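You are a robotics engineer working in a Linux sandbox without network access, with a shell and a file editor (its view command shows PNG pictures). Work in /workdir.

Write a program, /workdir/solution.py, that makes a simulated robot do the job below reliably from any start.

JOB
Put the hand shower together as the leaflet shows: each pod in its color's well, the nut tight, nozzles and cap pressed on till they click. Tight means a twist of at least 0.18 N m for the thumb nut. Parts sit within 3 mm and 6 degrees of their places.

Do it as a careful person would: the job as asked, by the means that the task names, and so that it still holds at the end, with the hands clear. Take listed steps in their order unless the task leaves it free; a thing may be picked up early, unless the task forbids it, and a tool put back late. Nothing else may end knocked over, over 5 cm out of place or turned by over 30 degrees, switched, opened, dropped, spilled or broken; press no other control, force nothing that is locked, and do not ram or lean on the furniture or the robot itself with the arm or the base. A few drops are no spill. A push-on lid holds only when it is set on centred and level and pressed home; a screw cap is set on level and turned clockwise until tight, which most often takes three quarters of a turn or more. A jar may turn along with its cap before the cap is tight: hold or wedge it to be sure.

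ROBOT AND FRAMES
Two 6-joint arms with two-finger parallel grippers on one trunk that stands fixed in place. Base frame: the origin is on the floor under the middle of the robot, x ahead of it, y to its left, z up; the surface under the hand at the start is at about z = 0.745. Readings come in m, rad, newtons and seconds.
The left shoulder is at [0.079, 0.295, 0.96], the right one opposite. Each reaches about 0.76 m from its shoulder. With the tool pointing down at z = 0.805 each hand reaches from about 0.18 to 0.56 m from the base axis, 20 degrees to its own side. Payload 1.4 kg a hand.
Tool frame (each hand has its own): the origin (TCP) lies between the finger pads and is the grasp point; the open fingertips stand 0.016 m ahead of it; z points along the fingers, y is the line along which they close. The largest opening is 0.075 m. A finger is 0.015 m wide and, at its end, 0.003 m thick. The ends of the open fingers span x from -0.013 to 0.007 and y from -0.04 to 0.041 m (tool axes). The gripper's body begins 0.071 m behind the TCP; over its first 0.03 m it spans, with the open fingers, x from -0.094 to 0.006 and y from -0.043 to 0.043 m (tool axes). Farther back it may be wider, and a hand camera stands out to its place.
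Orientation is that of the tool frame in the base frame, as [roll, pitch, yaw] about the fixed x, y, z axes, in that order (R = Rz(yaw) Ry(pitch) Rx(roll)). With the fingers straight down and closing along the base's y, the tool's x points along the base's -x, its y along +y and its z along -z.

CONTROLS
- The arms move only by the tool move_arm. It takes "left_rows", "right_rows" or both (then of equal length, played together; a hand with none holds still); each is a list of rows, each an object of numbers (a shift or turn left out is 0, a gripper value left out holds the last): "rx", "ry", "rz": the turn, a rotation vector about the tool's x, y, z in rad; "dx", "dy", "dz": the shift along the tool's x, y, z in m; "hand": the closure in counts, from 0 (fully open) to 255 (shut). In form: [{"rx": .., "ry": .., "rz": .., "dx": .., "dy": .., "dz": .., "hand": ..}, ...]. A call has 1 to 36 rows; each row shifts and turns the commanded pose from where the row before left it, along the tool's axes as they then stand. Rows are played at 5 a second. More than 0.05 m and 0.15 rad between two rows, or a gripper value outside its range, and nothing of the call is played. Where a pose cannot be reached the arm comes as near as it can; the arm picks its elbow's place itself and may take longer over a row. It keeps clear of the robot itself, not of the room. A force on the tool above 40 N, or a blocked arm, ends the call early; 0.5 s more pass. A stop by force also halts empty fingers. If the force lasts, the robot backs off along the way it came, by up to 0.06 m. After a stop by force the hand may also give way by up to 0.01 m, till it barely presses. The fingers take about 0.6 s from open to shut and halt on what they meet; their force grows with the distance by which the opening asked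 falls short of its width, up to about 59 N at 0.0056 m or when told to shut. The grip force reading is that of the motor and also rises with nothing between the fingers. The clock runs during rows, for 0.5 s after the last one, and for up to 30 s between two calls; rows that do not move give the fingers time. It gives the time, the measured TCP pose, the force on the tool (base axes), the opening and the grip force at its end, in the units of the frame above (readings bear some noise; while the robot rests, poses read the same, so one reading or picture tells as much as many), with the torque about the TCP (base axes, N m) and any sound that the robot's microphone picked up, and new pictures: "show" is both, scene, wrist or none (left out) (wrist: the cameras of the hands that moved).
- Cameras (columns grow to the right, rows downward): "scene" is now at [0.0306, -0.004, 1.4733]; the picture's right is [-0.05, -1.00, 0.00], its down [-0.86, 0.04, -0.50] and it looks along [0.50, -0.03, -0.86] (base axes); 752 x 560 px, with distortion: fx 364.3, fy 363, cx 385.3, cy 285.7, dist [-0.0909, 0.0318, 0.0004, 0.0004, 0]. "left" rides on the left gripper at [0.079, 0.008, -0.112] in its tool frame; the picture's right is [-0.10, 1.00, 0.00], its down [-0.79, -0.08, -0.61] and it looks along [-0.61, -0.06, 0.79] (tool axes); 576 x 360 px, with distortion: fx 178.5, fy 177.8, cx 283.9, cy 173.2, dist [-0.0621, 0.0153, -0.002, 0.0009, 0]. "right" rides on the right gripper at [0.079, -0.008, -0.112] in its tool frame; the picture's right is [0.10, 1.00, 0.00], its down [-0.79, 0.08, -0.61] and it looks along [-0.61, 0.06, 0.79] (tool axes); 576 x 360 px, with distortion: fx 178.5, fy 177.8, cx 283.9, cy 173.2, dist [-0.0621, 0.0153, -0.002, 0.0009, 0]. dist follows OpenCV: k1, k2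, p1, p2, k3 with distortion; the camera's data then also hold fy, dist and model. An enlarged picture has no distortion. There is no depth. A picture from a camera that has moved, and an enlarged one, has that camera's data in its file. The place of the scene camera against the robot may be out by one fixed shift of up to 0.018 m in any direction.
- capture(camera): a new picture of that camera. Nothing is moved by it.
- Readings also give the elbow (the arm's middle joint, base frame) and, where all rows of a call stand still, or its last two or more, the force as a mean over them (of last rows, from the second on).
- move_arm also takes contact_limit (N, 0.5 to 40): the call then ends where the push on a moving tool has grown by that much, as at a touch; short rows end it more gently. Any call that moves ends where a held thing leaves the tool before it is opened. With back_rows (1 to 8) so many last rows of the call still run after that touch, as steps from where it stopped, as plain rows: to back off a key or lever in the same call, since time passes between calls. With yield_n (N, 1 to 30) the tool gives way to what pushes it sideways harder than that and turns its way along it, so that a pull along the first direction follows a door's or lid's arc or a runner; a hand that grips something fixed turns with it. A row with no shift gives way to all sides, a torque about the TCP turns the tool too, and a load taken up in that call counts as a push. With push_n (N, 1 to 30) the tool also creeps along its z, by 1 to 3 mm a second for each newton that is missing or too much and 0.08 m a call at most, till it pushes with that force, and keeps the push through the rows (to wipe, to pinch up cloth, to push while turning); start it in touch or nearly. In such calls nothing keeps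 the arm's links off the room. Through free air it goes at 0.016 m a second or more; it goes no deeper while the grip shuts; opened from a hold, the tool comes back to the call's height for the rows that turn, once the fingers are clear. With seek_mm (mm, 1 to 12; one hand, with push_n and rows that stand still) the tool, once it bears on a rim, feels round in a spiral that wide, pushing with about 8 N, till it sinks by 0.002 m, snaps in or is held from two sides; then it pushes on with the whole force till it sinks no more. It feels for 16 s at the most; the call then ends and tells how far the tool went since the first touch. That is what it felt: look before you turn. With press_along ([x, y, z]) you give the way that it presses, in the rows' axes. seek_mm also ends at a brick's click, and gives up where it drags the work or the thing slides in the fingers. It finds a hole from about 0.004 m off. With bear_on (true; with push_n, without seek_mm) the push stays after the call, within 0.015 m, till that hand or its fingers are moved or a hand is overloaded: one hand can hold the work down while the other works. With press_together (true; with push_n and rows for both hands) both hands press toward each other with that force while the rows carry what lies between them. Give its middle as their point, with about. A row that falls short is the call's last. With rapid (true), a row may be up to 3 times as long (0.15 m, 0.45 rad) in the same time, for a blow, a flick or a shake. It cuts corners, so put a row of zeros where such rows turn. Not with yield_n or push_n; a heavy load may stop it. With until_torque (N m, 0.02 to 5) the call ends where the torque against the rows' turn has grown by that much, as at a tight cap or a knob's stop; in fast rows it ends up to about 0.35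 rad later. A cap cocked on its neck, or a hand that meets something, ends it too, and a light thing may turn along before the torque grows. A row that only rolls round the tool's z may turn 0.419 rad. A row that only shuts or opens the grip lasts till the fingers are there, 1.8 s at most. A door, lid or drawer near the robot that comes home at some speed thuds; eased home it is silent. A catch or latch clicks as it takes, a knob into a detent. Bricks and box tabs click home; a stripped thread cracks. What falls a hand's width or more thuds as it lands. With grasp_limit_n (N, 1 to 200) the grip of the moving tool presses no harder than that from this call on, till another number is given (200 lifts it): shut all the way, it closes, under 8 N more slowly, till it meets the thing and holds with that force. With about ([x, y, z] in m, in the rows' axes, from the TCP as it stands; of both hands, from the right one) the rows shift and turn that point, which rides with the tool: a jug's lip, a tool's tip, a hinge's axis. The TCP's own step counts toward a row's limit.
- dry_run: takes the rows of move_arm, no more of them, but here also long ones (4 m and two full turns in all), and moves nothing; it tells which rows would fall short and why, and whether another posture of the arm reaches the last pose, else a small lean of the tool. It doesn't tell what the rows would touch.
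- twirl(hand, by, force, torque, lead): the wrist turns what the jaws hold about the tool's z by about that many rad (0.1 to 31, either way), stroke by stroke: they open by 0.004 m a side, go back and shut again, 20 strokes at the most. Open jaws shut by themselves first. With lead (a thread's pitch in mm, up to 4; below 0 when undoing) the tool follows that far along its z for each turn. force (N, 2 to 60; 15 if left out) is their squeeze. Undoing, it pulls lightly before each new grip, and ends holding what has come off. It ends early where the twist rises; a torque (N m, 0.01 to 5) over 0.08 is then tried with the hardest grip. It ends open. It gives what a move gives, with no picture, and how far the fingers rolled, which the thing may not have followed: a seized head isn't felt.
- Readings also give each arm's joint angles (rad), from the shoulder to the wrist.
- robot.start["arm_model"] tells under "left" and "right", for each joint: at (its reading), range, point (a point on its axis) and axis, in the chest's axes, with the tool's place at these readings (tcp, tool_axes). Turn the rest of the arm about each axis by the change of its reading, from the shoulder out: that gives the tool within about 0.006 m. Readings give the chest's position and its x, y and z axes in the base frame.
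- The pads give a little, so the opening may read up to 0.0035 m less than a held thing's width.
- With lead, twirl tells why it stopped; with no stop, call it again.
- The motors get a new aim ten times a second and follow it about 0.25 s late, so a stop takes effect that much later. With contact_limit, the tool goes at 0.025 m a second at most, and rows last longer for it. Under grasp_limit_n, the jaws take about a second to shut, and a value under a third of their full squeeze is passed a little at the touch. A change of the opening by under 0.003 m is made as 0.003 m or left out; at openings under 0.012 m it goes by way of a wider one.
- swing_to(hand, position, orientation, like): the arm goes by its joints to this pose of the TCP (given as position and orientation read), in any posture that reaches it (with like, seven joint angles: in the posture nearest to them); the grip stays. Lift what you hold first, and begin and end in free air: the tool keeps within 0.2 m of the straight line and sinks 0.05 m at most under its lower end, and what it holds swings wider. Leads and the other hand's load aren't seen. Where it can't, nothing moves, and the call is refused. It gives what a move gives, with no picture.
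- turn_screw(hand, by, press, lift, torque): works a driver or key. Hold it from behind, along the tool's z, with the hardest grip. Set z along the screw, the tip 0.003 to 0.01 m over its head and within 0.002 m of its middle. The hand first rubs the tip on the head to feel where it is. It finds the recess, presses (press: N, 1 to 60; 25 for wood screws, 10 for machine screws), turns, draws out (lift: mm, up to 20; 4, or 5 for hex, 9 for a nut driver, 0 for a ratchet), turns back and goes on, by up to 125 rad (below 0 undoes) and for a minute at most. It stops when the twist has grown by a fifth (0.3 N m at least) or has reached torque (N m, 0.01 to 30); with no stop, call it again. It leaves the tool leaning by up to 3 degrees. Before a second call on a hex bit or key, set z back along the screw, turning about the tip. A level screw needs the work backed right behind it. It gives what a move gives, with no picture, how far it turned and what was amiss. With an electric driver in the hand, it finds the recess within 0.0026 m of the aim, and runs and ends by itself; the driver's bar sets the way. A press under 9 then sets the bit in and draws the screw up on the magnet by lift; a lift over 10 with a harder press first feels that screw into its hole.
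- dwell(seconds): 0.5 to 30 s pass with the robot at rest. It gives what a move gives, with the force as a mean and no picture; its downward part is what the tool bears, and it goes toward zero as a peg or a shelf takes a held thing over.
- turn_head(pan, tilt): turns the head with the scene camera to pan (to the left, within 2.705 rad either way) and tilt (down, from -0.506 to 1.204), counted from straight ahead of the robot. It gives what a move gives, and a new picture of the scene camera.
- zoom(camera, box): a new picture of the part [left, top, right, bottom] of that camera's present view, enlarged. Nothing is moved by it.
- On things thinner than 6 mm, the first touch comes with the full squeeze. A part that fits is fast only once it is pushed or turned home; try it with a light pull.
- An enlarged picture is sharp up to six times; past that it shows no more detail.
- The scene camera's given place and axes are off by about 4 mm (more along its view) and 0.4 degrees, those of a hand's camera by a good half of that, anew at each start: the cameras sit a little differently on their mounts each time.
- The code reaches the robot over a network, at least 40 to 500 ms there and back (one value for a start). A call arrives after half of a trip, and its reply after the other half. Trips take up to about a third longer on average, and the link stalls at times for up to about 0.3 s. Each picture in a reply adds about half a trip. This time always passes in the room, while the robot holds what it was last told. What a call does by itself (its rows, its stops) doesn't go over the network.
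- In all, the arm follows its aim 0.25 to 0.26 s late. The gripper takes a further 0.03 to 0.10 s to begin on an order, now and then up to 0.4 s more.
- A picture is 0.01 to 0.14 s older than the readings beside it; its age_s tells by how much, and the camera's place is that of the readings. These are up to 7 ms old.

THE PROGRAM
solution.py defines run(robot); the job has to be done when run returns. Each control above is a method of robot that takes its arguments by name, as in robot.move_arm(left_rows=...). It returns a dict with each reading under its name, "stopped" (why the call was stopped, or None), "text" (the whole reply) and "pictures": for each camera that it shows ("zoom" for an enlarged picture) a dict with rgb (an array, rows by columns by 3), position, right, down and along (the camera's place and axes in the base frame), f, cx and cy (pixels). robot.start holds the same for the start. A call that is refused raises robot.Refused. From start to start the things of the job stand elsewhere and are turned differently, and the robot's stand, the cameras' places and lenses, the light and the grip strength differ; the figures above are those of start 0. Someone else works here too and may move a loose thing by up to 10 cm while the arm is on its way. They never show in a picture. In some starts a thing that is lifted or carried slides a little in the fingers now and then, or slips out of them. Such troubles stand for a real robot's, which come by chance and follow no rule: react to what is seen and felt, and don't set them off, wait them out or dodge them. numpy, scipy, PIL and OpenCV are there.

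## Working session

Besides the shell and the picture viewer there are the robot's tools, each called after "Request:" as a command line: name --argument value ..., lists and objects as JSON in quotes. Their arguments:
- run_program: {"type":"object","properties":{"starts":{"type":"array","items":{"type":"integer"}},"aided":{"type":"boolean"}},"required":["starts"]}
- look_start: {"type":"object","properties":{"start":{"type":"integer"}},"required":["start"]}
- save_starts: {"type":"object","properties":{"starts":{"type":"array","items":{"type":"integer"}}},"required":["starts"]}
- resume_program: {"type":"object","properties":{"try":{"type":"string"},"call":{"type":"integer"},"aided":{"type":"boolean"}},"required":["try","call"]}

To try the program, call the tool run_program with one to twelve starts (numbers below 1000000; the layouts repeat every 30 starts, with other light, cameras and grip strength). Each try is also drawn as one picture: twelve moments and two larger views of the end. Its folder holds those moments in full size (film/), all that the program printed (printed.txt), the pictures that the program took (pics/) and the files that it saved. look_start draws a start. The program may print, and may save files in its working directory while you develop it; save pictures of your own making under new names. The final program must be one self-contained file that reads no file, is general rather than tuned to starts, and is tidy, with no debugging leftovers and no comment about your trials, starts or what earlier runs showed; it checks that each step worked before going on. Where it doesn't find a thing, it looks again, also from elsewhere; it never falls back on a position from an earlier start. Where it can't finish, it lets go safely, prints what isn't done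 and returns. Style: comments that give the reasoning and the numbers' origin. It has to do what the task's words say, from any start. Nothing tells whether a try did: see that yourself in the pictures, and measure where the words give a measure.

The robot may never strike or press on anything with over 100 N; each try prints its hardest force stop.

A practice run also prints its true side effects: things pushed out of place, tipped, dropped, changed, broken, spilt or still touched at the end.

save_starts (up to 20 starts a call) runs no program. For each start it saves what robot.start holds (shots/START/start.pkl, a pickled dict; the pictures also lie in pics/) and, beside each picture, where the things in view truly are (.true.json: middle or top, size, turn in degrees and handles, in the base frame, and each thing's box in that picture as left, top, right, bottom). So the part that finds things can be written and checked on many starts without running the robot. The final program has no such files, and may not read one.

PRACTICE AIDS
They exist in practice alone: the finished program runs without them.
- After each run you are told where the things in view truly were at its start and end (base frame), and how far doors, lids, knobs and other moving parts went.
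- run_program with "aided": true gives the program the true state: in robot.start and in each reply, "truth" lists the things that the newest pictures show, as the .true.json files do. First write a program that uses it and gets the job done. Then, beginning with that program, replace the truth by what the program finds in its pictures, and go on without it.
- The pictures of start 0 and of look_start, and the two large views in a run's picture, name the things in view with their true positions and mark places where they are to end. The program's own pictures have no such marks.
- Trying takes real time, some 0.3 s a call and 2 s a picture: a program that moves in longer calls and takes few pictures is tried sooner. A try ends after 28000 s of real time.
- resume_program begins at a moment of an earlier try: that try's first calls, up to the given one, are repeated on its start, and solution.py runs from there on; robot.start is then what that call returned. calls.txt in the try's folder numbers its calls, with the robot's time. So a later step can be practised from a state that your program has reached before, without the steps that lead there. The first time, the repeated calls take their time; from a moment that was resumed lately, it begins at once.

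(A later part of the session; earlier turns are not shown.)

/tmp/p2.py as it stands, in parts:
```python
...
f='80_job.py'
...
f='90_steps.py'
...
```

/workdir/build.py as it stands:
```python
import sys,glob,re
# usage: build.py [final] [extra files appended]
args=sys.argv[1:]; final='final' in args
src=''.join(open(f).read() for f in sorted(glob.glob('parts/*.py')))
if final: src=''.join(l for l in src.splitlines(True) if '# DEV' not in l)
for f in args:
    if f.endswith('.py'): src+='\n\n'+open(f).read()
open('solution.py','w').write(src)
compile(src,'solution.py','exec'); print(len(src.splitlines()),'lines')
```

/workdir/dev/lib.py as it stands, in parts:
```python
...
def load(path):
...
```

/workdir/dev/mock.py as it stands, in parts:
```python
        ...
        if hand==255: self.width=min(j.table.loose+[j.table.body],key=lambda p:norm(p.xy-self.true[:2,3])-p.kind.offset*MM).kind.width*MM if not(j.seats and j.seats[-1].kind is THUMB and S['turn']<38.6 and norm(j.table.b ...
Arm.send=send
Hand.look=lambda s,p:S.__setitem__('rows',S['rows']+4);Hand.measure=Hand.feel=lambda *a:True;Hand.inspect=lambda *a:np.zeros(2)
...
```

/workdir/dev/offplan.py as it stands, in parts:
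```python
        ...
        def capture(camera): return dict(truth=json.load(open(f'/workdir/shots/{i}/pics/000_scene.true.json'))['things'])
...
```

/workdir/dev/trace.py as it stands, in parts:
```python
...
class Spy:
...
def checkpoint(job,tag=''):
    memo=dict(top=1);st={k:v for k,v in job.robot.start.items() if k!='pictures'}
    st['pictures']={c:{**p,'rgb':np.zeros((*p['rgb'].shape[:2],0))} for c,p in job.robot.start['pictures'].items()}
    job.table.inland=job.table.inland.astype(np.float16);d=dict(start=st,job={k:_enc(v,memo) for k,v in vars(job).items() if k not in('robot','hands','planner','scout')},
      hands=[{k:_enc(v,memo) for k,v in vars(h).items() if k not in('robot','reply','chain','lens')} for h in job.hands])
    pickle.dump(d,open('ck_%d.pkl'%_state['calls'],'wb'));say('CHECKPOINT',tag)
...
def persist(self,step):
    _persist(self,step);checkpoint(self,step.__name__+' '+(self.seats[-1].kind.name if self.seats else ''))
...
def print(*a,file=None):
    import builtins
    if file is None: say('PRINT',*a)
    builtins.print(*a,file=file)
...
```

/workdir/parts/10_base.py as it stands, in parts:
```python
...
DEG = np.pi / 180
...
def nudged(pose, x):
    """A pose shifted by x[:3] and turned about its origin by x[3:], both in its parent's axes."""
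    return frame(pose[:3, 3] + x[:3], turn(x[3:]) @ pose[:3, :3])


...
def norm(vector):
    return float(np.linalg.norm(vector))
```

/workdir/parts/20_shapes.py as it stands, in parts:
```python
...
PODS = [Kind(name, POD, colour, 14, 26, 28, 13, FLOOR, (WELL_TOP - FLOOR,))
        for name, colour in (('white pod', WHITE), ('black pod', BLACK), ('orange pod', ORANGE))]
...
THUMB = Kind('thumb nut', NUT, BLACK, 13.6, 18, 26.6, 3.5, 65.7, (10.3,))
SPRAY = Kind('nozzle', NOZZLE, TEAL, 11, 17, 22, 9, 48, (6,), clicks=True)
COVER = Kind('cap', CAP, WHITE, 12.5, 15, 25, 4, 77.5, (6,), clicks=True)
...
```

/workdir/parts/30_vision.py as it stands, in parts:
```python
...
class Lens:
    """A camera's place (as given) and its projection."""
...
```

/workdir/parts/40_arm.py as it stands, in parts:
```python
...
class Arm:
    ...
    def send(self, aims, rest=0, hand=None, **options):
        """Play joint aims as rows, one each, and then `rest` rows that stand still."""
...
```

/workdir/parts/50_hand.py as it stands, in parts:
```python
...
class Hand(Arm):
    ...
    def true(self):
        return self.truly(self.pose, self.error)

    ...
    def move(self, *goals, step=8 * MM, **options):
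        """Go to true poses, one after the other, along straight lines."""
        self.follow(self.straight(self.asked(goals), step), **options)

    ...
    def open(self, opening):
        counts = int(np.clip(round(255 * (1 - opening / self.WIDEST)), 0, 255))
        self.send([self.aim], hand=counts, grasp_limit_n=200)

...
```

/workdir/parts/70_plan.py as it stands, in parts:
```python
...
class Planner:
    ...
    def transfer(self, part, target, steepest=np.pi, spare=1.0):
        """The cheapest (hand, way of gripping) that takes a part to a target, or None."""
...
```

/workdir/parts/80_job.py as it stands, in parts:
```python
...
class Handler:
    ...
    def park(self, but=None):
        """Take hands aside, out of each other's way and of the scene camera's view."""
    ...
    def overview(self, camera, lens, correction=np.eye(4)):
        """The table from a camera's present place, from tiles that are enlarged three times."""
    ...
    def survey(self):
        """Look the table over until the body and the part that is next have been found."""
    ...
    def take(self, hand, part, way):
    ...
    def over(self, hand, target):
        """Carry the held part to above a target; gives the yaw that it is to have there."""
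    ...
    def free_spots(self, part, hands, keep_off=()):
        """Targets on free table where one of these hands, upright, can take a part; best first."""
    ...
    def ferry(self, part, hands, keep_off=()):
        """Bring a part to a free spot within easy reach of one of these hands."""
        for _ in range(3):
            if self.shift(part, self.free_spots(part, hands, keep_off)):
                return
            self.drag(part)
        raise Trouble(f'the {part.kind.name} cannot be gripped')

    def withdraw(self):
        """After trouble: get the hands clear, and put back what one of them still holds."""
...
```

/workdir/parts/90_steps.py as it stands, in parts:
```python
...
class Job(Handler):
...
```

```bash
cd /workdir && (./py dev/mock.py 12 25 28 20 0 1 2 3 4 5 6 7 8 9 10 > /tmp/m1.txt 2>&1 &) ; ./py dev/mock.py 11 13 14 15 16 17 18 19 21 22 23 24 26 27 > /tmp/m2.txt 2>&1; sleep 20; cat /tmp/m1.txt /tmp/m2.txt
```

```text
Traceback (most recent call last):
  File "/workdir/dev/mock.py", line 61, in <module>
    try: run(R)
         ~~~^^^
  File "<string>", line 1854, in run
  File "<string>", line 1536, in work
  File "<string>", line 1550, in persist
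  File "<string>", line 1591, in place_body
  File "<string>", line 1385, in approach
  File "<string>", line 1306, in travel
  File "<string>", line 795, in anchor
AttributeError: type object 'R' has no attribute 'swing_to'
12 robot 8s cpu 6s body [547.  35.] 
Traceback (most recent call last):
  File "/workdir/dev/mock.py", line 61, in <module>
    try: run(R)
         ~~~^^^
  File "<string>", line 1854, in run
  File "<string>", line 1536, in work
  File "<string>", line 1550, in persist
  File "<string>", line 1591, in place_body
  File "<string>", line 1385, in approach
  File "<string>", line 1306, in travel
  File "<string>", line 795, in anchor
AttributeError: type object 'R' has no attribute 'swing_to'
25 robot 8s cpu 7s body [528. 129.] 
Traceback (most recent call last):
  File "/workdir/dev/mock.py", line 61, in <module>
    try: run(R)
         ~~~^^^
  File "<string>", line 1854, in run
  File "<string>", line 1536, in work
  File "<string>", line 1550, in persist
  File "<string>", line 1591, in place_body
  File "<string>", line 1385, in approach
  File "<string>", line 1306, in travel
  File "<string>", line 795, in anchor
AttributeError: type object 'R' has no attribute 'swing_to'
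28 robot 7s cpu 6s body [ 571. -205.] 
Traceback (most recent call last):
  File "/workdir/dev/mock.py", line 61, in <module>
    try: run(R)
         ~~~^^^
  File "<string>", line 1854, in run
  File "<string>", line 1536, in work
  File "<string>", line 1550, in persist
  File "<string>", line 1591, in place_body
  File "<string>", line 1385, in approach
  File "<string>", line 1306, in travel
  File "<string>", line 795, in anchor
AttributeError: type object 'R' has no attribute 'swing_to'
20 robot 7s cpu 6s body [548.  78.] 
Traceback (most recent call last):
  File "/workdir/dev/mock.py", line 61, in <module>
    try: run(R)
         ~~~^^^
  File "<string>", line 1854, in run
  File "<string>", line 1536, in work
  File "<string>", line 1550, in persist
  File "<string>", line 1591, in place_body
  File "<string>", line 1385, in approach
  File "<string>", line 1306, in travel
  File "<string>", line 795, in anchor
AttributeError: type object 'R' has no attribute 'swing_to'
0 robot 9s cpu 6s body [500.  -4.] 
Traceback (most recent call last):
  File "/workdir/dev/mock.py", line 61, in <module>
    try: run(R)
         ~~~^^^
  File "<string>", line 1854, in run
  File "<string>", line 1536, in work
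  File "<string>", line 1550, in persist
  File "<string>", line 1591, in place_body
  File "<string>", line 1385, in approach
  File "<string>", line 1306, in travel
  File "<string>", line 795, in anchor
AttributeError: type object 'R' has no attribute 'swing_to'
1 robot 9s cpu 6s body [ 528. -144.] 
Traceback (most recent call last):
  File "/workdir/dev/mock.py", line 61, in <module>
    try: run(R)
         ~~~^^^
  File "<string>", line 1854, in run
  File "<string>", line 1536, in work
  File "<string>", line 1550, in persist
  File "<string>", line 1591, in place_body
  File "<string>", line 1385, in approach
  File "<string>", line 1306, in travel
  File "<string>", line 795, in anchor
AttributeError: type object 'R' has no attribute 'swing_to'
2 robot 9s cpu 0s body [507.  53.] 
Traceback (most recent call last):
  File "/workdir/dev/mock.py", line 61, in <module>
    try: run(R)
         ~~~^^^
  File "<string>", line 1854, in run
  File "<string>", line 1536, in work
  File "<string>", line 1550, in persist
  File "<string>", line 1591, in place_body
  File "<string>", line 1385, in approach
  File "<string>", line 1306, in travel
  File "<string>", line 795, in anchor
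AttributeError: type object 'R' has no attribute 'swing_to'
11 robot 7s cpu 0s body [534.  70.] 
Traceback (most recent call last):
  File "/workdir/dev/mock.py", line 61, in <module>
    try: run(R)
         ~~~^^^
  File "<string>", line 1854, in run
  File "<string>", line 1536, in work
  File "<string>", line 1550, in persist
  File "<string>", line 1591, in place_body
  File "<string>", line 1385, in approach
  File "<string>", line 1306, in travel
  File "<string>", line 795, in anchor
AttributeError: type object 'R' has no attribute 'swing_to'
13 robot 7s cpu 6s body [548. -54.] 
Traceback (most recent call last):
  File "/workdir/dev/mock.py", line 61, in <module>
    try: run(R)
         ~~~^^^
  File "<string>", line 1854, in run
  File "<string>", line 1536, in work
  File "<string>", line 1550, in persist
  File "<string>", line 1591, in place_body
  File "<string>", line 1385, in approach
  File "<string>", line 1306, in travel
  File "<string>", line 795, in anchor
AttributeError: type object 'R' has no attribute 'swing_to'
14 robot 7s cpu 0s body [553. -94.] 
Traceback (most recent call last):
  File "/workdir/dev/mock.py", line 61, in <module>
    try: run(R)
         ~~~^^^
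  File "<string>", line 1854, in run
  File "<string>", line 1536, in work
  File "<string>", line 1550, in persist
  File "<string>", line 1591, in place_body
  File "<string>", line 1385, in approach
  File "<string>", line 1306, in travel
  File "<string>", line 795, in anchor
AttributeError: type object 'R' has no attribute 'swing_to'
15 robot 7s cpu 0s body [ 623. -123.] 
Traceback (most recent call last):
  File "/workdir/dev/mock.py", line 61, in <module>
    try: run(R)
         ~~~^^^
  File "<string>", line 1854, in run
  File "<string>", line 1536, in work
  File "<string>", line 1550, in persist
  File "<string>", line 1591, in place_body
  File "<string>", line 1385, in approach
  File "<string>", line 1306, in travel
  File "<string>", line 795, in anchor
AttributeError: type object 'R' has no attribute 'swing_to'
16 robot 9s cpu 0s body [482. -18.] 
Traceback (most recent call last):
  File "/workdir/dev/mock.py", line 61, in <module>
    try: run(R)
         ~~~^^^
  File "<string>", line 1854, in run
  File "<string>", line 1536, in work
  File "<string>", line 1550, in persist
  File "<string>", line 1591, in place_body
  File "<string>", line 1385, in approach
  File "<string>", line 1306, in travel
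  File "<string>", line 795, in anchor
AttributeError: type object 'R' has no attribute 'swing_to'
17 robot 9s cpu 6s body [ 467. -214.] 
Traceback (most recent call last):
  File "/workdir/dev/mock.py", line 61, in <module>
    try: run(R)
         ~~~^^^
  File "<string>", line 1854, in run
  File "<string>", line 1536, in work
  File "<string>", line 1550, in persist
  File "<string>", line 1591, in place_body
  File "<string>", line 1385, in approach
  File "<string>", line 1306, in travel
  File "<string>", line 795, in anchor
AttributeError: type object 'R' has no attribute 'swing_to'
18 robot 7s cpu 0s body [471. -30.] 
Traceback (most recent call last):
  File "/workdir/dev/mock.py", line 61, in <module>
    try: run(R)
         ~~~^^^
  File "<string>", line 1854, in run
  File "<string>", line 1536, in work
  File "<string>", line 1550, in persist
  File "<string>", line 1591, in place_body
  File "<string>", line 1385, in approach
  File "<string>", line 1306, in travel
  File "<string>", line 795, in anchor
AttributeError: type object 'R' has no attribute 'swing_to'
19 robot 9s cpu 0s body [532.  18.] 
Traceback (most recent call last):
  File "/workdir/dev/mock.py", line 61, in <module>
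    try: run(R)
         ~~~^^^
  File "<string>", line 1854, in run
  File "<string>", line 1536, in work
  File "<string>", line 1550, in persist
  File "<string>", line 1591, in place_body
  File "<string>", line 1385, in approach
  File "<string>", line 1306, in travel
  File "<string>", line 795, in anchor
AttributeError: type object 'R' has no attribute 'swing_to'
21 robot 7s cpu 0s body [475. 111.] 
Traceback (most recent call last):
  File "/workdir/dev/mock.py", line 61, in <module>
    try: run(R)
         ~~~^^^
  File "<string>", line 1854, in run
  File "<string>", line 1536, in work
  File "<string>", line 1550, in persist
  File "<string>", line 1591, in place_body
  File "<string>", line 1385, in approach
  File "<string>", line 1306, in travel
  File "<string>", line 795, in anchor
AttributeError: type object 'R' has no attribute 'swing_to'
22 robot 8s cpu 0s body [623. -68.] 
Traceback (most recent call last):
  File "/workdir/dev/mock.py", line 61, in <module>
    try: run(R)
         ~~~^^^
  File "<string>", line 1854, in run
  File "<string>", line 1536, in work
  File "<string>", line 1550, in persist
  File "<string>", line 1591, in place_body
  File "<string>", line 1385, in approach
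  File "<string>", line 1306, in travel
  File "<string>", line 795, in anchor
AttributeError: type object 'R' has no attribute 'swing_to'
23 robot 9s cpu 6s body [484.  31.] 
Traceback (most recent call last):
  File "/workdir/dev/mock.py", line 61, in <module>
    try: run(R)
         ~~~^^^
  File "<string>", line 1854, in run
  File "<string>", line 1536, in work
  File "<string>", line 1550, in persist
  File "<string>", line 1591, in place_body
  File "<string>", line 1385, in approach
  File "<string>", line 1306, in travel
  File "<string>", line 795, in anchor
AttributeError: type object 'R' has no attribute 'swing_to'
24 robot 9s cpu 0s body [ 505. -214.] 
Traceback (most recent call last):
  File "/workdir/dev/mock.py", line 61, in <module>
    try: run(R)
         ~~~^^^
  File "<string>", line 1854, in run
  File "<string>", line 1536, in work
  File "<string>", line 1550, in persist
  File "<string>", line 1591, in place_body
  File "<string>", line 1385, in approach
  File "<string>", line 1306, in travel
  File "<string>", line 795, in anchor
AttributeError: type object 'R' has no attribute 'swing_to'
26 robot 9s cpu 0s body [520. -72.] 
Traceback (most recent call last):
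  File "/workdir/dev/mock.py", line 61, in <module>
    try: run(R)
         ~~~^^^
  File "<string>", line 1854, in run
  File "<string>", line 1536, in work
  File "<string>", line 1550, in persist
  File "<string>", line 1591, in place_body
  File "<string>", line 1385, in approach
  File "<string>", line 1306, in travel
  File "<string>", line 795, in anchor
AttributeError: type object 'R' has no attribute 'swing_to'
27 robot 7s cpu 0s body [512.  43.] 
```

```bash
cd /workdir && pkill -f mock.py; sed -i 's/^Arm.send=send$/Arm.send=send\nArm.anchor=lambda s:setattr(s,"aim",s.q)/' dev/mock.py && (./py dev/mock.py 12 25 28 20 0 1 2 3 4 5 6 7 8 9 10 > /tmp/m1.txt 2>&1 &) ; timeout 560 ./py dev/mock.py 11 13 14 15 16 17 18 19 21 22 23 24 26 27 > /tmp/m2.txt 2>&1; cat /tmp/m1.txt /tmp/m2.txt | cut -c1-420 | head -60
```

```text
12 robot 1012s cpu 37s body [420.  60.]  noz:l0 bod:l24 whi:l0 bla:l0 ora:l0 spa:l0 DRAG:spr 0.735 [  2. 182.  52. -60.] spr:l46 spr:l0 rot:l0 fac:r50 fac:l0 thu:r0 noz:l0 noz:l0 noz:l0 DRAG:noz 0.727 [ 21. 201.  60. -90.] noz:r46 noz:l0 cap:r16 [The hand shower is assembled.]
25 robot 954s cpu 21s body [380.  30.]  ora:r0 bod:l8 whi:l0 bla:r0 ora:r0 spa:l0 spr:l40 spr:l0 rot:l0 fac:r53 fac:l0 thu:r0 noz:l0 noz:l0 noz:r0 noz:r0 cap:r0 [The hand shower is assembled.]
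28 robot 943s cpu 21s body [380. -30.]  bod:r16 whi:l0 bla:l8 ora:l53 ora:r0 spa:l0 spr:l50 spr:r0 rot:l0 fac:r40 fac:r0 thu:r0 noz:l0 noz:r0 noz:r0 noz:r0 cap:r0 [The hand shower is assembled.]
20 robot 1024s cpu 18s body [410. -60.]  whi:r0 noz:l0 noz:l0 bod:l16 whi:r0 bla:l8 ora:r0 spa:l0 spr:l0 rot:l0 fac:r24 fac:r0 thu:r50 thu:r0 noz:r0 noz:l0 noz:r0 noz:l0 cap:r0 [The hand shower is assembled.]
0 robot 974s cpu 20s body [320.  60.]  whi:l0 bod:r16 whi:l0 bla:l0 ora:l0 spa:l0 spr:l32 spr:l0 rot:l0 fac:r0 thu:r0 noz:l0 noz:r0 noz:r0 noz:r40 noz:l0 cap:r40 cap:l0 [The hand shower is assembled.]
1 robot 940s cpu 23s body [350. -30.]  bla:r0 thu:l0 bod:r8 whi:l0 bla:r0 ora:r0 spa:l0 spr:l0 rot:l0 fac:r0 thu:l0 noz:l0 noz:r0 noz:r0 noz:r24 noz:r0 cap:r0 [The hand shower is assembled.]
2 robot 835s cpu 14s body [320.  45.]  bod:l16 whi:l0 bla:l0 ora:l0 spa:l0 spr:l0 rot:l0 fac:r0 thu:r0 noz:l0 noz:l0 noz:r0 noz:r0 cap:r0 [The hand shower is assembled.]
3 robot 890s cpu 24s body [310.  60.]  thu:l0 bod:l24 whi:l0 bla:l0 ora:l0 spa:l0 spr:l0 rot:l0 fac:r32 fac:l0 thu:l0 noz:l0 noz:r0 noz:r0 noz:r0 cap:l0 [The hand shower is assembled.]
4 robot 905s cpu 14s body [370. -15.]  bla:l0 ora:r0 bod:r32 whi:l0 bla:l0 ora:r0 spa:l0 spr:l0 rot:l0 fac:r16 thu:r0 noz:l0 noz:r0 noz:r0 noz:r0 cap:r0 [The hand shower is assembled.]
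5 robot 846s cpu 15s body [380.  30.]  bod:l16 whi:l0 bla:l0 ora:l0 spa:l0 spr:l0 rot:l0 fac:r0 thu:r0 noz:l0 noz:l0 noz:r0 noz:r0 cap:r0 [The hand shower is assembled.]
11 robot 1013s cpu 16s body [360.  15.]  noz:l0 cap:r0 bod:l16 whi:l0 bla:r0 ora:l0 spa:l0 spr:l40 spr:l0 rot:l0 fac:r40 fac:l0 thu:l0 noz:l0 noz:r0 noz:r0 noz:r32 noz:l0 cap:r0 [The hand shower is assembled.]
13 robot 968s cpu 24s body [370. -15.]  ora:r0 thu:r0 bod:r24 whi:l0 bla:l0 ora:r0 spa:l0 spr:l0 rot:l0 fac:r0 thu:r0 noz:r0 noz:l46 noz:r0 noz:r40 noz:r0 noz:r40 noz:r0 cap:r0 [The hand shower is assembled.]
14 robot 880s cpu 14s body [380. -15.]  rot:l0 bod:r16 whi:l0 bla:r0 ora:l0 spa:l0 spr:l16 rot:l0 fac:r0 thu:r0 noz:r0 noz:r0 noz:r0 noz:r0 cap:r0 [The hand shower is assembled.]
15 robot 953s cpu 16s body [390.  45.]  spr:l0 bod:r32 whi:l0 bla:r0 ora:r0 spa:l0 spr:l0 rot:l0 fac:r40 fac:l0 thu:r0 noz:l24 noz:l0 noz:r0 noz:r0 noz:r0 cap:r0 [The hand shower is assembled.]
16 robot 934s cpu 15s body [360.  15.]  noz:l0 bod:r16 whi:l0 bla:l32 bla:l0 ora:l0 spa:l0 spr:l0 rot:l0 fac:r32 fac:l0 thu:r0 noz:l0 noz:l0 noz:r0 noz:r0 cap:r0 [The hand shower is assembled.]
17 robot 878s cpu 16s body [320.  60.]  bod:r0 whi:l32 whi:l0 bla:r0 ora:l0 spa:l0 spr:l0 rot:l0 fac:r0 thu:r0 noz:l0 noz:l0 noz:r0 noz:r0 cap:r0 [The hand shower is assembled.]
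18 robot 849s cpu 13s body [360.  15.]  rot:r0 bod:r8 whi:l0 bla:l0 ora:l0 spa:l0 spr:l16 rot:r0 fac:r0 thu:r0 noz:l0 noz:r0 noz:r0 noz:r0 cap:r0 [The hand shower is assembled.]
19 robot 960s cpu 15s body [310. -30.]  noz:r0 cap:r0 bod:l24 whi:r0 bla:l0 ora:l0 spa:l0 spr:l16 rot:l0 fac:r32 fac:r0 thu:r0 noz:l0 noz:r0 noz:r0 noz:r40 noz:r0 cap:r0 [The hand shower is assembled.]
21 robot 915s cpu 16s body [360.  15.]  bod:l0 whi:l0 bla:r0 ora:r0 spa:l0 spr:l0 rot:l0 fac:r0 thu:r32 thu:l0 noz:r0 noz:r0 noz:r0 noz:l0 cap:r32 cap:l0 [The hand shower is assembled.]
22 robot 1001s cpu 16s body [380.  30.]  whi:l0 bod:r40 whi:l0 bla:r0 ora:l0 spa:l32 spa:l0 spr:l16 rot:l0 fac:r40 fac:l0 thu:r0 noz:r0 noz:r0 noz:r0 noz:r40 noz:l0 cap:r0 [The hand shower is assembled.]
23 robot 950s cpu 24s body [320.  45.]  bod:l16 whi:l0 bla:r0 ora:l32 ora:l0 spa:l0 spr:l32 spr:l0 rot:l0 fac:r0 thu:r0 noz:r0 noz:l0 noz:r0 noz:r0 cap:r24 cap:l0 [The hand shower is assembled.]
24 robot 885s cpu 15s body [350.   0.]  noz:r0 bod:r0 whi:l0 bla:l0 ora:l0 spa:l0 spr:l0 rot:r0 fac:r0 thu:r0 noz:r0 noz:r0 noz:r0 noz:r24 noz:l0 cap:l0 [The hand shower is assembled.]
26 robot 860s cpu 13s body [360.  15.]  bod:r16 whi:l0 bla:l0 ora:l0 spa:l0 spr:l16 rot:l0 fac:r0 thu:r0 noz:l0 noz:r0 noz:r32 noz:r0 noz:r0 cap:r0 [The hand shower is assembled.]
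27 robot 878s cpu 15s body [360. -15.]  whi:l0 bod:l16 whi:l0 bla:l16 ora:l0 spa:l0 spr:l0 rot:l0 fac:r40 fac:r0 thu:r0 noz:r0 noz:r0 noz:r0 noz:r16 noz:r0 cap:r0 [The hand shower is assembled.]
```

```bash
cd /workdir && cat /tmp/m1.txt | tail -5 | cut -c1-300; cat dev/lib.py; cat dev/show.py; python3 -c "
import json;t=json.load(open('shots/12/pics/000_scene.true.json'));print(t.keys());print(t['things'][1]);print([x['name'] for x in t['things']])"
cat > dev/e25.py <<'EOF'
def run(robot):
    spy=Spy(robot);job=Job(spy);T=job.table
    job.persist(job.survey);job.persist(job.place_body)
    def guard(f):
        try: f()
        except (Trouble,robot.Refused) as e:
            print('T',e)
            try: job.withdraw();job.survey()
            except Trouble as e: print('TT',e)
    for k in range(2):
        p=max(T.loose,key=lambda p:min(norm(p.xy-h.hub) for h in job.hands))
        print('far',p.kind.name,min(norm(p.xy-h.hub) for h in job.hands))
        guard(lambda:job.ferry(p,job.hands))
    checkpoint(job,'ferried')
    done=[]
    def drop(p,h,tilt):
        for tg in job.free_spots(p,job.hands):
            ch=job.planner.transfer(p,tg)
            if ch: break
        hand=ch[0];job.take(hand,p,ch[1])
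        tg.over=h
        job.over(hand,tg)
        here=hand.true
        if tilt:
            hand.move(nudged(here,np.r_[0,0,0,here[:3,1]*-tilt*DEG]))
        n=int(np.clip(round(255*(1-(hand.width+0.008)/0.075)),0,255))
        hand.send([hand.aim],hand=n,rest=4,grasp_limit_n=200);hand.held=None;p.xy=tg.xy
        r=spy.capture(camera=hand.side)
        print('dropped',p.kind.name,h,tilt,tg.xy*1e3,[(t['name'],np.array(t['centre'])*1e3) for t in r['truth'] if norm(np.array(t['centre'][:2])-tg.xy)<0.06])
    near=lambda k,i=0:sorted([p for p in T.loose if p.kind is k],key=lambda p:min(norm(p.xy-h.hub) for h in job.hands))[i]
    for p,h,t in [(near(PODS[0]),.045,0),(near(PODS[1]),.095,0),(near(PODS[2]),.095,30),(near(SPRAY,0),.045,0),(near(SPRAY,1),.095,0),(near(SPRAY,2),.095,30),(near(THUMB),.095,30),(near(COVER),.095,30)]:
        guard(lambda:drop(p,h,t))
    job.park()
    reply=spy.turn_head(pan=0.0,tilt=0.95);truth=reply['truth']
    tiles=[];z=spy.zoom
    class Rec:
        def __getattr__(s,n): return getattr(spy,n)
        def zoom(s,**k):
            r=spy.zoom(**k);tiles.append(r['pictures']['zoom']);return r
    job.robot=Rec();job.overview('scene',Lens(reply['pictures']['scene']));job.robot=spy
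    pickle.dump(dict(tiles=tiles,truth=truth),open('survey.pkl','wb'))
    checkpoint(job,'dropped')
EOF
python3 build.py dev/trace.py dev/e25.py
```

```text
5 robot 846s cpu 15s body [380.  30.]  bod:l16 whi:l0 bla:l0 ora:l0 spa:l0 spr:l0 rot:l0 fac:r0 thu:r0 noz:l0 noz:l0 noz:r0 noz:r0 cap:r0 [The hand shower is assembled.]
6 robot 917s cpu 21s body [360. -60.]  bod:r24 whi:l0 bla:l0 ora:l0 spa:l0 spr:l46 spr:r0 rot:l0 fac:r24 fac:r0 thu:r0 noz:r0 noz:r0 noz:r0 noz:r50 noz:r0 cap:r0 [The hand shower is assembled.]
7 robot 924s cpu 20s body [340. -15.]  rot:l0 bod:r8 whi:l16 bla:l0 ora:l0 spa:l0 spr:l0 rot:l0 fac:r0 thu:r0 noz:r0 noz:l0 noz:r16 noz:r0 noz:r32 noz:r0 cap:r0 [The hand shower is assembled.]
8 robot 951s cpu 15s body [320.  90.]  noz:l0 bod:r16 whi:r0 bla:r0 ora:l0 spa:l0 spr:l24 spr:l0 rot:l0 fac:r0 thu:r0 noz:l0 noz:l0 noz:l0 noz:r24 noz:l0 cap:r0 [The hand shower is assembled.]
9 robot 879s cpu 15s body [370. -15.]  noz:l0 bod:r8 whi:l0 bla:l0 ora:r0 spa:l0 spr:l0 rot:l0 fac:r0 thu:r0 noz:r0 noz:r0 noz:r0 noz:r0 cap:r32 cap:r0 [The hand shower is assembled.]
import glob,pickle,sys,json
exec(''.join(open(f).read() for f in sorted(glob.glob('/workdir/parts/*.py'))))
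np.set_printoptions(precision=3,suppress=True,linewidth=200)
say=lambda *a:None;handstate=lambda h:''
_src=open('/workdir/dev/trace.py').read()
exec(_src[_src.index('_KINDS='):_src.index('def checkpoint')])
def load(path):
    d=pickle.load(open(path,'rb'))
    class R:
        start=d['start']
        class Refused(Exception): pass
    job=Job(R);memo={h.side:h for h in job.hands}
    for k,e in d['job'].items():
        v=_dec(e,memo)
        if k=='table': vars(job.table).update(vars(v))
        else: setattr(job,k,v)
    for h,hd in zip(job.hands,d['hands']): vars(h).update({k:_dec(e,memo) for k,e in hd.items()})
    return job
import sys,pickle,numpy as np,cv2
# show.py out cols scale crop(x0,y0,x1,y1|-) pkl...
out,cols,sc,crop=sys.argv[1],int(sys.argv[2]),float(sys.argv[3]),sys.argv[4]
ims=[]
for f in sys.argv[5:]:
    im=pickle.load(open(f,'rb'))['rgb'] if f.endswith('pkl') else cv2.imread(f)[...,::-1]
    if crop!='-': x0,y0,x1,y1=map(int,crop.split(','));im=im[y0:y1,x0:x1]
    if not f.endswith('jpg'): im=np.clip(255*(im/255.)**0.7,0,255).astype(np.uint8)
    ims.append(cv2.resize(im,None,fx=sc,fy=sc,interpolation=cv2.INTER_CUBIC if sc>1 else cv2.INTER_AREA))
h=max(i.shape[0] for i in ims);w=max(i.shape[1] for i in ims);W=np.zeros((h*((len(ims)+cols-1)//cols),w*cols,3),np.uint8)
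for k,i in enumerate(ims): W[h*(k//cols):,w*(k%cols):][:i.shape[0],:i.shape[1]]=i
cv2.imwrite(out,W[...,::-1])
dict_keys(['time_s', 'things'])
{'name': 'white filter pod', 'centre': [0.558, 0.336, 0.758], 'size': [0.028, 0.028, 0.026], 'yaw': 62.0, 'tilt': 0, 'foot_top_z': [0.745, 0.771], 'box': [293, 241, 306, 256]}
['hand shower body', 'white filter pod', 'black filter pod', 'orange filter pod', 'spacer ring', 'spreader plate', 'rotor', 'face plate', 'spray nozzle', 'spray nozzle', 'spray nozzle', 'spray nozzle', 'thumb nut', 'center cap']
2048 lines
```

Request:
run_program --starts '[42,59,55]' --aided true

```text
start 42: the program ran to its end; ended at 438 s after 260 calls; force stops 0; side effects: none; picture: runs/025_start42/film.png
truly, at the start (base frame, m): hand shower body middle [0.555, -0.039, 0.783], turned -84.0 degrees; white filter pod middle [0.558, 0.336, 0.758], turned 62.0 degrees; black filter pod middle [0.472, 0.403, 0.758], turned -104.0 degrees; orange filter pod middle [0.437, 0.154, 0.758], turned 84.0 degrees; spacer ring middle [0.569, 0.222, 0.754], turned -131.0 degrees; spreader plate middle [0.795, 0.325, 0.754], turned -20.0 degrees; rotor middle [0.421, 0.294, 0.752], turned -99.0 degrees; face plate middle [0.623, -0.37, 0.76], turned -25.0 degrees; spray nozzle middle [0.423, 0.093, 0.754], turned 58.0 degrees; spray nozzle middle [0.405, -0.08, 0.754], turned -147.0 degrees; spray nozzle middle [0.741, -0.045, 0.754], turned 11.0 degrees; spray nozzle middle [0.4, -0.03, 0.754], turned -21.0 degrees; thumb nut middle [0.525, -0.208, 0.754], turned -100.0 degrees; center cap middle [0.588, -0.241, 0.752], turned -79.0 degrees; glass shade middle [0.47, -0.645, 0.775], turned -73.0 degrees; glass shade middle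 [0.645, -0.585, 0.775], turned -90.0 degrees
truly, at the end (base frame, m): hand shower body middle [0.412, -0.105, 0.783], turned -86.0 degrees; white filter pod middle [0.513, 0.399, 0.758], turned 154.0 degrees; black filter pod middle [0.48, 0.398, 0.758], turned -104.0 degrees; orange filter pod middle [0.635, 0.105, 0.758], turned 68.0 degrees; spacer ring middle [0.569, 0.222, 0.754], turned -131.0 degrees; spreader plate middle [0.411, 0.464, 0.754], turned 26.0 degrees; rotor middle [0.421, 0.294, 0.752], turned -99.0 degrees; face plate middle [0.623, -0.37, 0.76], turned -25.0 degrees; spray nozzle middle [0.422, 0.092, 0.754], turned 58.0 degrees; spray nozzle middle [0.574, -0.301, 0.756], turned 21.0 degrees; spray nozzle middle [0.741, -0.045, 0.754], turned 11.0 degrees; spray nozzle middle [0.406, 0.218, 0.754], turned 85.0 degrees; thumb nut middle [0.528, -0.194, 0.754], turned -161.0 degrees; center cap middle [0.544, -0.362, 0.752], turned -66.0 degrees; glass shade middle [0.47, -0.645, 0.775], turned -73.0 degrees
far spreader plate 0.7376397860490702
T the spreader plate is not where it was
far spreader plate 0.7382697514013639
dropped white pod 0.045 0 [500.0 340.0] []
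dropped black pod 0.095 0 [485.0 400.0] [('white filter pod', array([513.0, 399.0, 758.0])), ('black filter pod', array([480.0, 398.0, 758.0]))]
dropped orange pod 0.095 30 [470.0 160.0] []
dropped nozzle 0.045 0 [410.0 220.0] [('spray nozzle', array([406.0, 218.0, 754.0]))]
dropped nozzle 0.095 0 [425.0 100.0] [('spray nozzle', array([422.0,  92.0, 754.0]))]
dropped nozzle 0.095 30 [ 485.0 -275.0] []
dropped thumb nut 0.095 30 [ 485.0 -200.0] [('thumb nut', array([ 528.0, -194.0,  754.0]))]
dropped cap 0.095 30 [ 485.0 -350.0] []

start 59: the program ran to its end; ended at 418 s after 263 calls; force stops 0; side effects: none; picture: runs/025_start59/film.png
truly, at the start (base frame, m): hand shower body middle [0.56, -0.093, 0.783], turned -97.0 degrees; black filter pod middle [0.497, 0.323, 0.758], turned -44.0 degrees; orange filter pod middle [0.35, 0.169, 0.758], turned 103.0 degrees; spacer ring middle [0.522, 0.125, 0.754], turned 88.0 degrees; spreader plate middle [0.396, 0.283, 0.754], turned 147.0 degrees; rotor middle [0.409, 0.02, 0.752], turned 132.0 degrees; face plate middle [0.495, -0.339, 0.76], turned -92.0 degrees; spray nozzle middle [0.655, 0.079, 0.754], turned -68.0 degrees; spray nozzle middle [0.406, -0.232, 0.754], turned -124.0 degrees; spray nozzle middle [0.443, -0.436, 0.754], turned -5.0 degrees; spray nozzle middle [0.396, -0.324, 0.754], turned 69.0 degrees; thumb nut middle [0.337, -0.052, 0.754], turned 155.0 degrees; center cap middle [0.334, -0.206, 0.752], turned -56.0 degrees
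truly, at the end (base frame, m): hand shower body middle [0.371, -0.044, 0.783], turned -79.0 degrees; white filter pod middle [0.589, 0.232, 0.758], turned 5.0 degrees; black filter pod middle [0.448, 0.381, 0.759], turned -75.0 degrees; orange filter pod middle [0.625, 0.172, 0.758], turned 143.0 degrees; spacer ring middle [0.522, 0.125, 0.754], turned 88.0 degrees; spreader plate middle [0.396, 0.283, 0.754], turned 147.0 degrees; rotor middle [0.466, -0.103, 0.752], turned 57.0 degrees; face plate middle [0.495, -0.339, 0.76], turned -92.0 degrees; spray nozzle middle [0.529, 0.212, 0.754], turned -134.0 degrees; spray nozzle middle [0.482, -0.218, 0.754], turned -123.0 degrees; spray nozzle middle [0.443, -0.436, 0.754], turned -5.0 degrees; spray nozzle middle [0.365, -0.386, 0.754], turned 40.0 degrees; thumb nut middle [0.346, -0.046, 0.754], turned 150.0 degrees; center cap middle [0.408, -0.264, 0.752], turned -129.0 degrees; glass shade middle [0.42, -0.695, 0.775], turned -73.0 degrees
far white pod 0.690479977695367
far nozzle 0.6344248168143114
T the white pod is not where it was
TT the body is not to be seen
dropped black pod 0.095 0 [485.0 385.0] [('black filter pod', array([447.0, 381.0, 759.0]))]
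dropped orange pod 0.095 30 [485.0 220.0] []
dropped nozzle 0.045 0 [ 365.0 -395.0] [('spray nozzle', array([ 365.0, -386.0,  754.0]))]
dropped nozzle 0.095 0 [ 485.0 -230.0] [('spray nozzle', array([ 482.0, -218.0,  754.0]))]
dropped nozzle 0.095 30 [485.0 220.0] [('spray nozzle', array([529.0, 212.0, 754.0]))]
T the thumb nut is not in the fingers
TT the body is not to be seen
dropped cap 0.095 30 [ 380.0 -275.0] [('center cap', array([ 408.0, -264.0,  752.0]))]

start 55: the program ran to its end; ended at 409 s after 255 calls; force stops 0; side effects: none; picture: runs/025_start55/film.png
truly, at the start (base frame, m): hand shower body middle [0.546, 0.057, 0.783], turned -76.0 degrees; white filter pod middle [0.378, 0.326, 0.758], turned 95.0 degrees; black filter pod middle [0.546, -0.123, 0.758], turned 70.0 degrees; orange filter pod middle [0.387, 0.015, 0.758], turned -170.0 degrees; spacer ring middle [0.629, 0.311, 0.754], turned 57.0 degrees; spreader plate middle [0.653, 0.465, 0.754], turned -91.0 degrees; rotor middle [0.445, 0.284, 0.752], turned -177.0 degrees; face plate middle [0.752, -0.257, 0.76], turned -116.0 degrees; spray nozzle middle [0.385, 0.243, 0.754], turned 83.0 degrees; spray nozzle middle [0.461, -0.231, 0.754], turned 171.0 degrees; spray nozzle middle [0.404, 0.159, 0.754], turned -171.0 degrees; spray nozzle middle [0.368, -0.271, 0.754], turned -34.0 degrees; thumb nut middle [0.508, -0.24, 0.754], turned -92.0 degrees; center cap middle [0.412, -0.092, 0.752], turned 7.0 degrees; glass shade middle [0.42, -0.595, 0.775], turned -73.0 degrees; glass shade middle [0.595, -0.535, 0.775], turned -90.0 degrees
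truly, at the end (base frame, m): hand shower body middle [0.346, -0.045, 0.783], turned -101.0 degrees; white filter pod middle [0.391, 0.333, 0.759], turned 105.0 degrees; black filter pod middle [0.399, -0.154, 0.759], turned -89.0 degrees; orange filter pod middle [0.618, 0.158, 0.758], turned -163.0 degrees; spacer ring middle [0.629, 0.311, 0.754], turned 57.0 degrees; spreader plate middle [0.653, 0.465, 0.754], turned -91.0 degrees; rotor middle [0.445, 0.284, 0.752], turned -177.0 degrees; face plate middle [0.751, -0.256, 0.76], turned -116.0 degrees; spray nozzle middle [0.38, 0.236, 0.754], turned 83.0 degrees; spray nozzle middle [0.461, -0.231, 0.754], turned 171.0 degrees; spray nozzle middle [0.405, 0.152, 0.756], turned -63.0 degrees; spray nozzle middle [0.361, -0.271, 0.754], turned -34.0 degrees; thumb nut middle [0.628, -0.287, 0.754], turned -105.0 degrees; center cap middle [0.449, -0.075, 0.752], turned 13.0 degrees; glass shade middle [0.42, -0.595, 0.775], turned -73.0 degrees
Trouble: the body is not where it was.
far face plate 0.6963752046286046
T the face plate is not where it was
far face plate 0.6957097352957021
T the face plate is not where it was
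dropped white pod 0.045 0 [365.0 325.0] [('white filter pod', array([391.0, 333.0, 759.0]))]
dropped black pod 0.095 0 [ 455.0 -155.0] [('black filter pod', array([ 400.0, -155.0,  759.0]))]
dropped orange pod 0.095 30 [470.0 190.0] []
dropped nozzle 0.045 0 [ 365.0 -275.0] [('spray nozzle', array([ 361.0, -271.0,  754.0]))]
dropped nozzle 0.095 0 [380.0 235.0] [('spray nozzle', array([380.0, 236.0, 754.0]))]
dropped nozzle 0.095 30 [410.0 160.0] [('spray nozzle', array([405.0, 151.0, 756.0]))]
dropped thumb nut 0.095 30 [ 485.0 -305.0] []
dropped cap 0.095 30 [425.0 -95.0] [('center cap', array([449.0, -75.0, 752.0]))]
```

```bash
cd /workdir/runs && for s in 42 59 55; do echo == $s; grep -n "PRINT\|STOPPED\|!!" 025_start$s/log.txt | grep -v dropped | cut -c1-200; done; awk '$1<=110' 025_start55/log.txt | cut -c1-230 | head -90
```

```text
== 42
67: 73   130  PRINT far spreader plate 0.7376397860490702
87: 92   165   !! drag Trouble('the spreader plate is not where it was')
88: 92   165  !! ferry Trouble('the spreader plate is not where it was')
89: 92   165  PRINT T the spreader plate is not where it was
94:103   177  PRINT far spreader plate 0.7382697514013639
== 59
50: 53    97  PRINT far white pod 0.690479977695367
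73: 77   140  PRINT far nozzle 0.6344248168143114
99: 99   174   !! approach Trouble('the white pod is not where it was')
100: 99   174  !! take Trouble('the white pod is not where it was')
101: 99   174  PRINT T the white pod is not where it was
108:130   203  !! survey Trouble('the body is not to be seen')
109:130   203  PRINT TT the body is not to be seen
186:211   352  !! take Trouble('the thumb nut is not in the fingers')
187:211   352  PRINT T the thumb nut is not in the fingers
194:242   381  !! survey Trouble('the body is not to be seen')
195:242   381  PRINT TT the body is not to be seen
== 55
9: 15    25   !! approach Trouble('the body is not where it was')
10: 15    25  !! place_body Trouble('the body is not where it was')
11: 15    25  PRINT Trouble: the body is not where it was.
59: 66   106  PRINT far face plate 0.6963752046286046
66: 74   127    !! approach Trouble('the face plate is not where it was')
67: 74   127   !! take Trouble('the face plate is not where it was')
68: 74   127  !! ferry Trouble('the face plate is not where it was')
69: 74   127  PRINT T the face plate is not where it was
76:105   158  PRINT far face plate 0.6957097352957021
82:109   175    !! approach Trouble('the face plate is not where it was')
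83:109   175   !! take Trouble('the face plate is not where it was')
84:109   175  !! ferry Trouble('the face plate is not where it was')
85:109   175  PRINT T the face plate is not where it was
  0     0  survey
  9     8   find  14 spreader plate@[655.4 462.7] spacer ring@[631.0 308.8] rotor@[447.9 281.4] body@[531.3 126.8] face plate@[ 755.1 -257.8] black pod@[ 549.0 -124.5] orange pod@[390.3  13.1] nozzle@[407.4 157.0] nozzle@[ 465.7 -
  9     8  CHECKPOINT survey 
  9     8  place_body
  9     8   approach left body@[531.3 126.8] [528.1 126.0  45.2]
 11    22    travel left to [510.9 121.8 107.2] tcp[510.6 121.3 108.8] F[0.0 0.3 0.5] Mz 0.00 w 74.9
 13    23    calibrate q0.62 n136 [-0.3 -1.9 -0.7  0.9 -1.2  0.4]
 15    25    measure body q0.21 n1427 dx [  0.9  -1.3   2.1  -5.8   8.9 -10.5   2.0   1.9  -1.4] at [531.3 126.8] 283.7 err [0.0 0.0 0.0 0.0 0.0 0.0]
 15    25   !! approach Trouble('the body is not where it was')
 15    25  !! place_body Trouble('the body is not where it was')
 15    25  PRINT Trouble: the body is not where it was.
 15    25  withdraw
 18    29   move to [510.6 121.2 121.7] tcp[511.3 121.0 119.8] F[ 0.6 -0.8  0.2] Mz -0.02 w 31.5
 18    29  survey
 26    36   find  14 spreader plate@[655.4 462.7] spacer ring@[631.0 308.8] rotor@[447.9 281.4] face plate@[ 755.1 -257.8] body@[559.4  73.3] black pod@[ 549.0 -124.5] orange pod@[390.3  13.1] nozzle@[407.4 157.0] nozzle@[ 465.7 -
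 26    36  place_body
 26    36   ferry orange pod@[390.3  13.1] (left,right) ([[ 0.4  0.0  0.1  0.1  0.8]
 26    36    take left orange pod@[390.3  13.1] (-0.7153,0,1)
 26    36     approach left orange pod@[390.3  13.1] [391.1  12.5  28.5]
 28    51      travel left to [391.1  12.5  57.5] tcp[390.9  11.5  60.1] F[-0.8  0.6  0.3] Mz -0.02 w 31.5
 30    52      measure orange pod q0.88 n152 dx [-1.0 -0.6 -0.0  8.2  5.1 -4.1  2.1  1.3 -0.0] at [389.3  12.5] 0.0 err [ 8.2  5.1 -4.1  2.1  1.3 -0.0]
 31    55     move to [390.0  11.8  28.5] tcp[390.1  13.1  29.9] F[-1.3  1.3  0.3] Mz -0.03 w 42.6
 32    55     measure orange pod q0.81 n156 dx [-0.1 -0.1 -0.0  0.4  0.3 -0.7  0.2 -0.0  0.0] at [389.2  12.4] -0.0 err [ 8.6  5.4 -4.8  2.3  1.3  0.0]
 33    56     shut tcp[391.6  12.4  29.9] F[-1.1  1.3 -0.1] Mz 0.01 w 26.6
 34    59     move to [391.6  12.4  74.9] tcp[391.3  13.6  71.3] foot[389.6  15.0  41.4] lean 0.6 F[ 2.3 -2.4 -0.7] Mz 0.01 w 26.6
 35    59     feel q0.89 n105 dx [-0.4  0.1  0.1  0.0 -0.1  0.0] grip [ 1.4  0.0 30.1]
 35    59    put left T[440.0 100.0]
 36    61     travel left to [441.3  99.3  75.1] tcp[441.3 100.7  72.9] foot[439.9 101.5  42.9] lean 0.4 F[1.8 0.0 0.2] Mz 0.01 w 26.6
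 37    61     feel q0.89 n106 dx [ 0.0 -0.0 -0.0  0.0 -0.0 -0.0] grip [ 1.4  0.0 30.0]
 38    63     move to [441.3  99.3  38.0] tcp[440.3  99.9  38.4] foot[439.0 100.5   8.3] lean 0.1 F[0.1 0.8 0.3] Mz 0.02 w 26.6
 39    65     move to [441.3  99.3  25.0] tcp[441.5  99.5  27.5] foot[440.2 100.1  -2.5] lean 0.1 F[0.6 1.0 2.7] Mz -0.02 w 26.6
 42    69     move to [441.7  99.8  57.5] tcp[441.7 100.1  57.6] F[-1.8  0.3  0.0] Mz 0.03 w 35.7
 43    69     measure orange pod q0.86 n156 dx [ 0.1  0.6  0.0 -0.1 -0.2  1.5 -0.2 -0.1 -0.0] at [440.3 100.7] 15.1 err [ 8.5  5.2 -3.3  2.1  1.2  0.0]
 43    69   take left body@[559.4  73.3] (6.506,0.2793,1)
 43    69    approach left body@[559.4  73.3] [556.2  72.5  45.2]
 44    72     travel left to [538.9  68.6 107.2] tcp[538.6  66.5 109.7] F[ 1.8 -0.2  1.0] Mz 0.01 w 35.7
 46    73     measure body q0.64 n1485 dx [ 3.3  0.7  0.9 -1.8 -0.4 -2.3  0.2  0.2 -0.9] at [562.8  74.0] 283.6 err [ 6.7  4.8 -5.6  2.2  1.5 -0.9]
 47    78    move to [559.5  73.2  45.2] tcp[562.7  69.6  52.4] F[ 1.6 -0.6  0.5] Mz -0.01 w 21.7
 48    78    measure body q0.64 n1338 dx [ 0.0 -0.2  0.1 -0.1  0.4  0.1 -0.0  0.1  0.0] at [562.8  73.8] 283.7 err [ 6.6  5.1 -5.5  2.2  1.5 -0.8]
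 49    81    move to [557.5  75.4  41.2] tcp[556.8  73.2  39.3] F[-2.3  1.1 -0.3] Mz -0.03 w 21.7
 50    81    measure body q0.64 n1217 dx [-0.2  0.2  0.0  0.1 -0.1 -0.0 -0.0 -0.0 -0.0] at [562.6  74.0] 283.7 err [ 6.7  5.0 -5.5  2.1  1.5 -0.9]
 51    84    move to [558.4  75.5  42.7] tcp[556.4  74.1  40.8] F[ 0.5  0.3 -0.4] Mz 0.00 w 21.7
 52    84    measure body q0.64 n1202 dx [ 0.3 -0.2  0.1 -0.1  0.1 -0.5  0.0 -0.0 -0.0] at [562.9  73.8] 283.8 err [ 6.6  5.1 -6.0  2.2  1.5 -0.9]
 53    87    move to [559.5  75.0  44.0] tcp[557.6  74.4  44.9] F[-4.3  2.7 -0.4] Mz 0.01 w 21.7
 54    87    measure body q0.65 n1236 dx [-0.3 -0.1 -0.1  0.1  0.0  0.5 -0.0  0.0  0.0] at [562.6  73.7] 283.7 err [ 6.7  5.1 -5.6  2.1  1.5 -0.9]
 55    91    inch [ 1.1 -1.4] tcp[557.9  73.6  45.4] F[ 2.0 -1.6  0.0] Mz 0.00 w 21.7
 56    92    shut tcp[557.5  72.4  45.4] F[-0.1 -0.3 -0.0] Mz -0.04 w 8.0
 57    94    move to [557.5  72.4  90.4] tcp[549.2  76.4  75.4] foot[552.3  78.4  29.8] lean 2.8 F[-3.4  1.3 -3.3] Mz 0.01 w 8.0
 58    94    feel q0.65 n1129 dx [ 0.5  0.1 -0.5 -0.1  0.0  0.0] grip [ 7.8  0.2 44.6]
 58    94   put left T[370.0  15.0]
 59    98    travel left to [365.4  16.0 100.1] tcp[358.9  23.0  84.8] foot[361.8  23.9  39.6] lean 3.2 F[ 1.3 -1.8 -4.1] Mz -0.01 w 8.0
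 60    98    feel q0.63 n1116 dx [ 0.1  0.1 -0.1  0.0  0.0  0.1] grip [ 7.9  0.2 44.6]
 61   100    move to [365.5  16.0  53.0] tcp[358.3  23.1  48.5] foot[361.4  23.5   3.3] lean 2.5 F[-0.6  1.5 -0.4] Mz -0.08 w 8.0
 62   102    move to [365.5  16.0  40.0] tcp[358.6  23.9  46.4] foot[361.5  24.2   1.2] lean 2.6 F[-3.1  2.0  8.0] Mz -0.03 w 8.0
 65   106    move to [358.4  23.4 109.6] tcp[358.7  23.6 110.9] F[-0.9  0.6  0.0] Mz -0.03 w 16.7
 66   106    measure body q0.70 n1510 dx [ 0.2 -0.1 -0.6 -0.3  0.2  0.3  0.2  0.1  0.1] at [361.7  24.0] -101.5 err [ 6.4  5.3 -5.3  2.4  1.6 -0.7]
 66   106  CHECKPOINT place_body 
 66   106  PRINT far face plate 0.6963752046286046
 66   106  ferry face plate@[ 755.1 -257.8] (left,right)
 66   106   take right face plate@[ 755.1 -257.8] (0.06045,0.925,1)
 66   106    approach right face plate@[ 755.1 -257.8] [ 743.3 -258.5   31.6]
 70   125     travel right to [ 711.6 -260.5   55.6] tcp[ 711.2 -260.9   58.0] F[-1.6  0.3 -0.8] Mz -0.05 w 74.9
 72   126     calibrate q0.58 n136 [ 3.9  0.2 -7.4  1.0  0.8 -1.2]
 74   127     measure face plate q0.25 n526 dx [ 1.5  0.6 -0.6 -9.9 -3.9 -6.8  3.8  1.3  0.0] at [ 755.1 -257.8] 63.4 err [0.0 0.0 0.0 0.0 0.0 0.0]
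 74   127    !! approach Trouble('the face plate is not where it was')
 74   127   !! take Trouble('the face plate is not where it was')
 74   127  !! ferry Trouble('the face plate is not where it was')
 74   127  PRINT T the face plate is not where it was
 74   127  withdraw
 77   132   move to [ 711.6 -260.4  119.6] tcp[ 713.1 -260.1  115.0] F[ 2.8 -0.1 -0.6] Mz 0.00 w 49.0
 77   132  survey
 85   140   find  13 spreader plate@[655.4 462.7] spacer ring@[630.9 308.8] rotor@[447.9 281.4] face plate@[ 755.2 -257.8] black pod@[ 549.0 -124.5] orange pod@[438.5  99.1] nozzle@[407.4 157.0] nozzle@[388.7 241.2] nozzle@[ 465.8
 95   148   find  13 spreader plate@[655.3 464.3] spacer ring@[630.9 310.4] rotor@[447.8 283.0] face plate@[ 755.2 -256.5] black pod@[ 549.0 -123.0] orange pod@[438.4 100.7] nozzle@[407.2 158.5] thumb nut@[ 512.2 -239.8] nozzle@[ 
105   158   find  14 spreader plate@[654.8 460.7] spacer ring@[630.5 306.9] rotor@[447.5 279.6] body@[363.5  23.7] face plate@[ 754.5 -259.6] black pod@[ 548.6 -126.2] orange pod@[438.1  97.3] nozzle@[ 465.3 -234.4] nozzle@[407.1 
105   158  PRINT far face plate 0.6957097352957021
105   158  ferry face plate@[ 754.5 -259.6] (left,right)
105   158   take right face plate@[ 754.5 -259.6] (0.05799,0.925,1)
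105   158    approach right face plate@[ 754.5 -259.6] [ 742.8 -260.3   31.6]
107   174     travel right to [ 711.0 -262.1   55.6] tcp[ 708.9 -261.9   55.0] F[ 0.6 -0.4  0.3] Mz 0.01 w 49.0
109   175     measure face plate q0.26 n503 dx [ 1.0  1.0 -1.2 -6.6 -6.5 -7.7  3.9  0.9  0.1] at [ 754.5 -259.6] 63.4 err [0.0 0.0 0.0 0.0 0.0 0.0]
109   175    !! approach Trouble('the face plate is not where it was')
109   175   !! take Trouble('the face plate is not where it was')
109   175  !! ferry Trouble('the face plate is not where it was')
109   175  PRINT T the face plate is not where it was
109   175  withdraw
```

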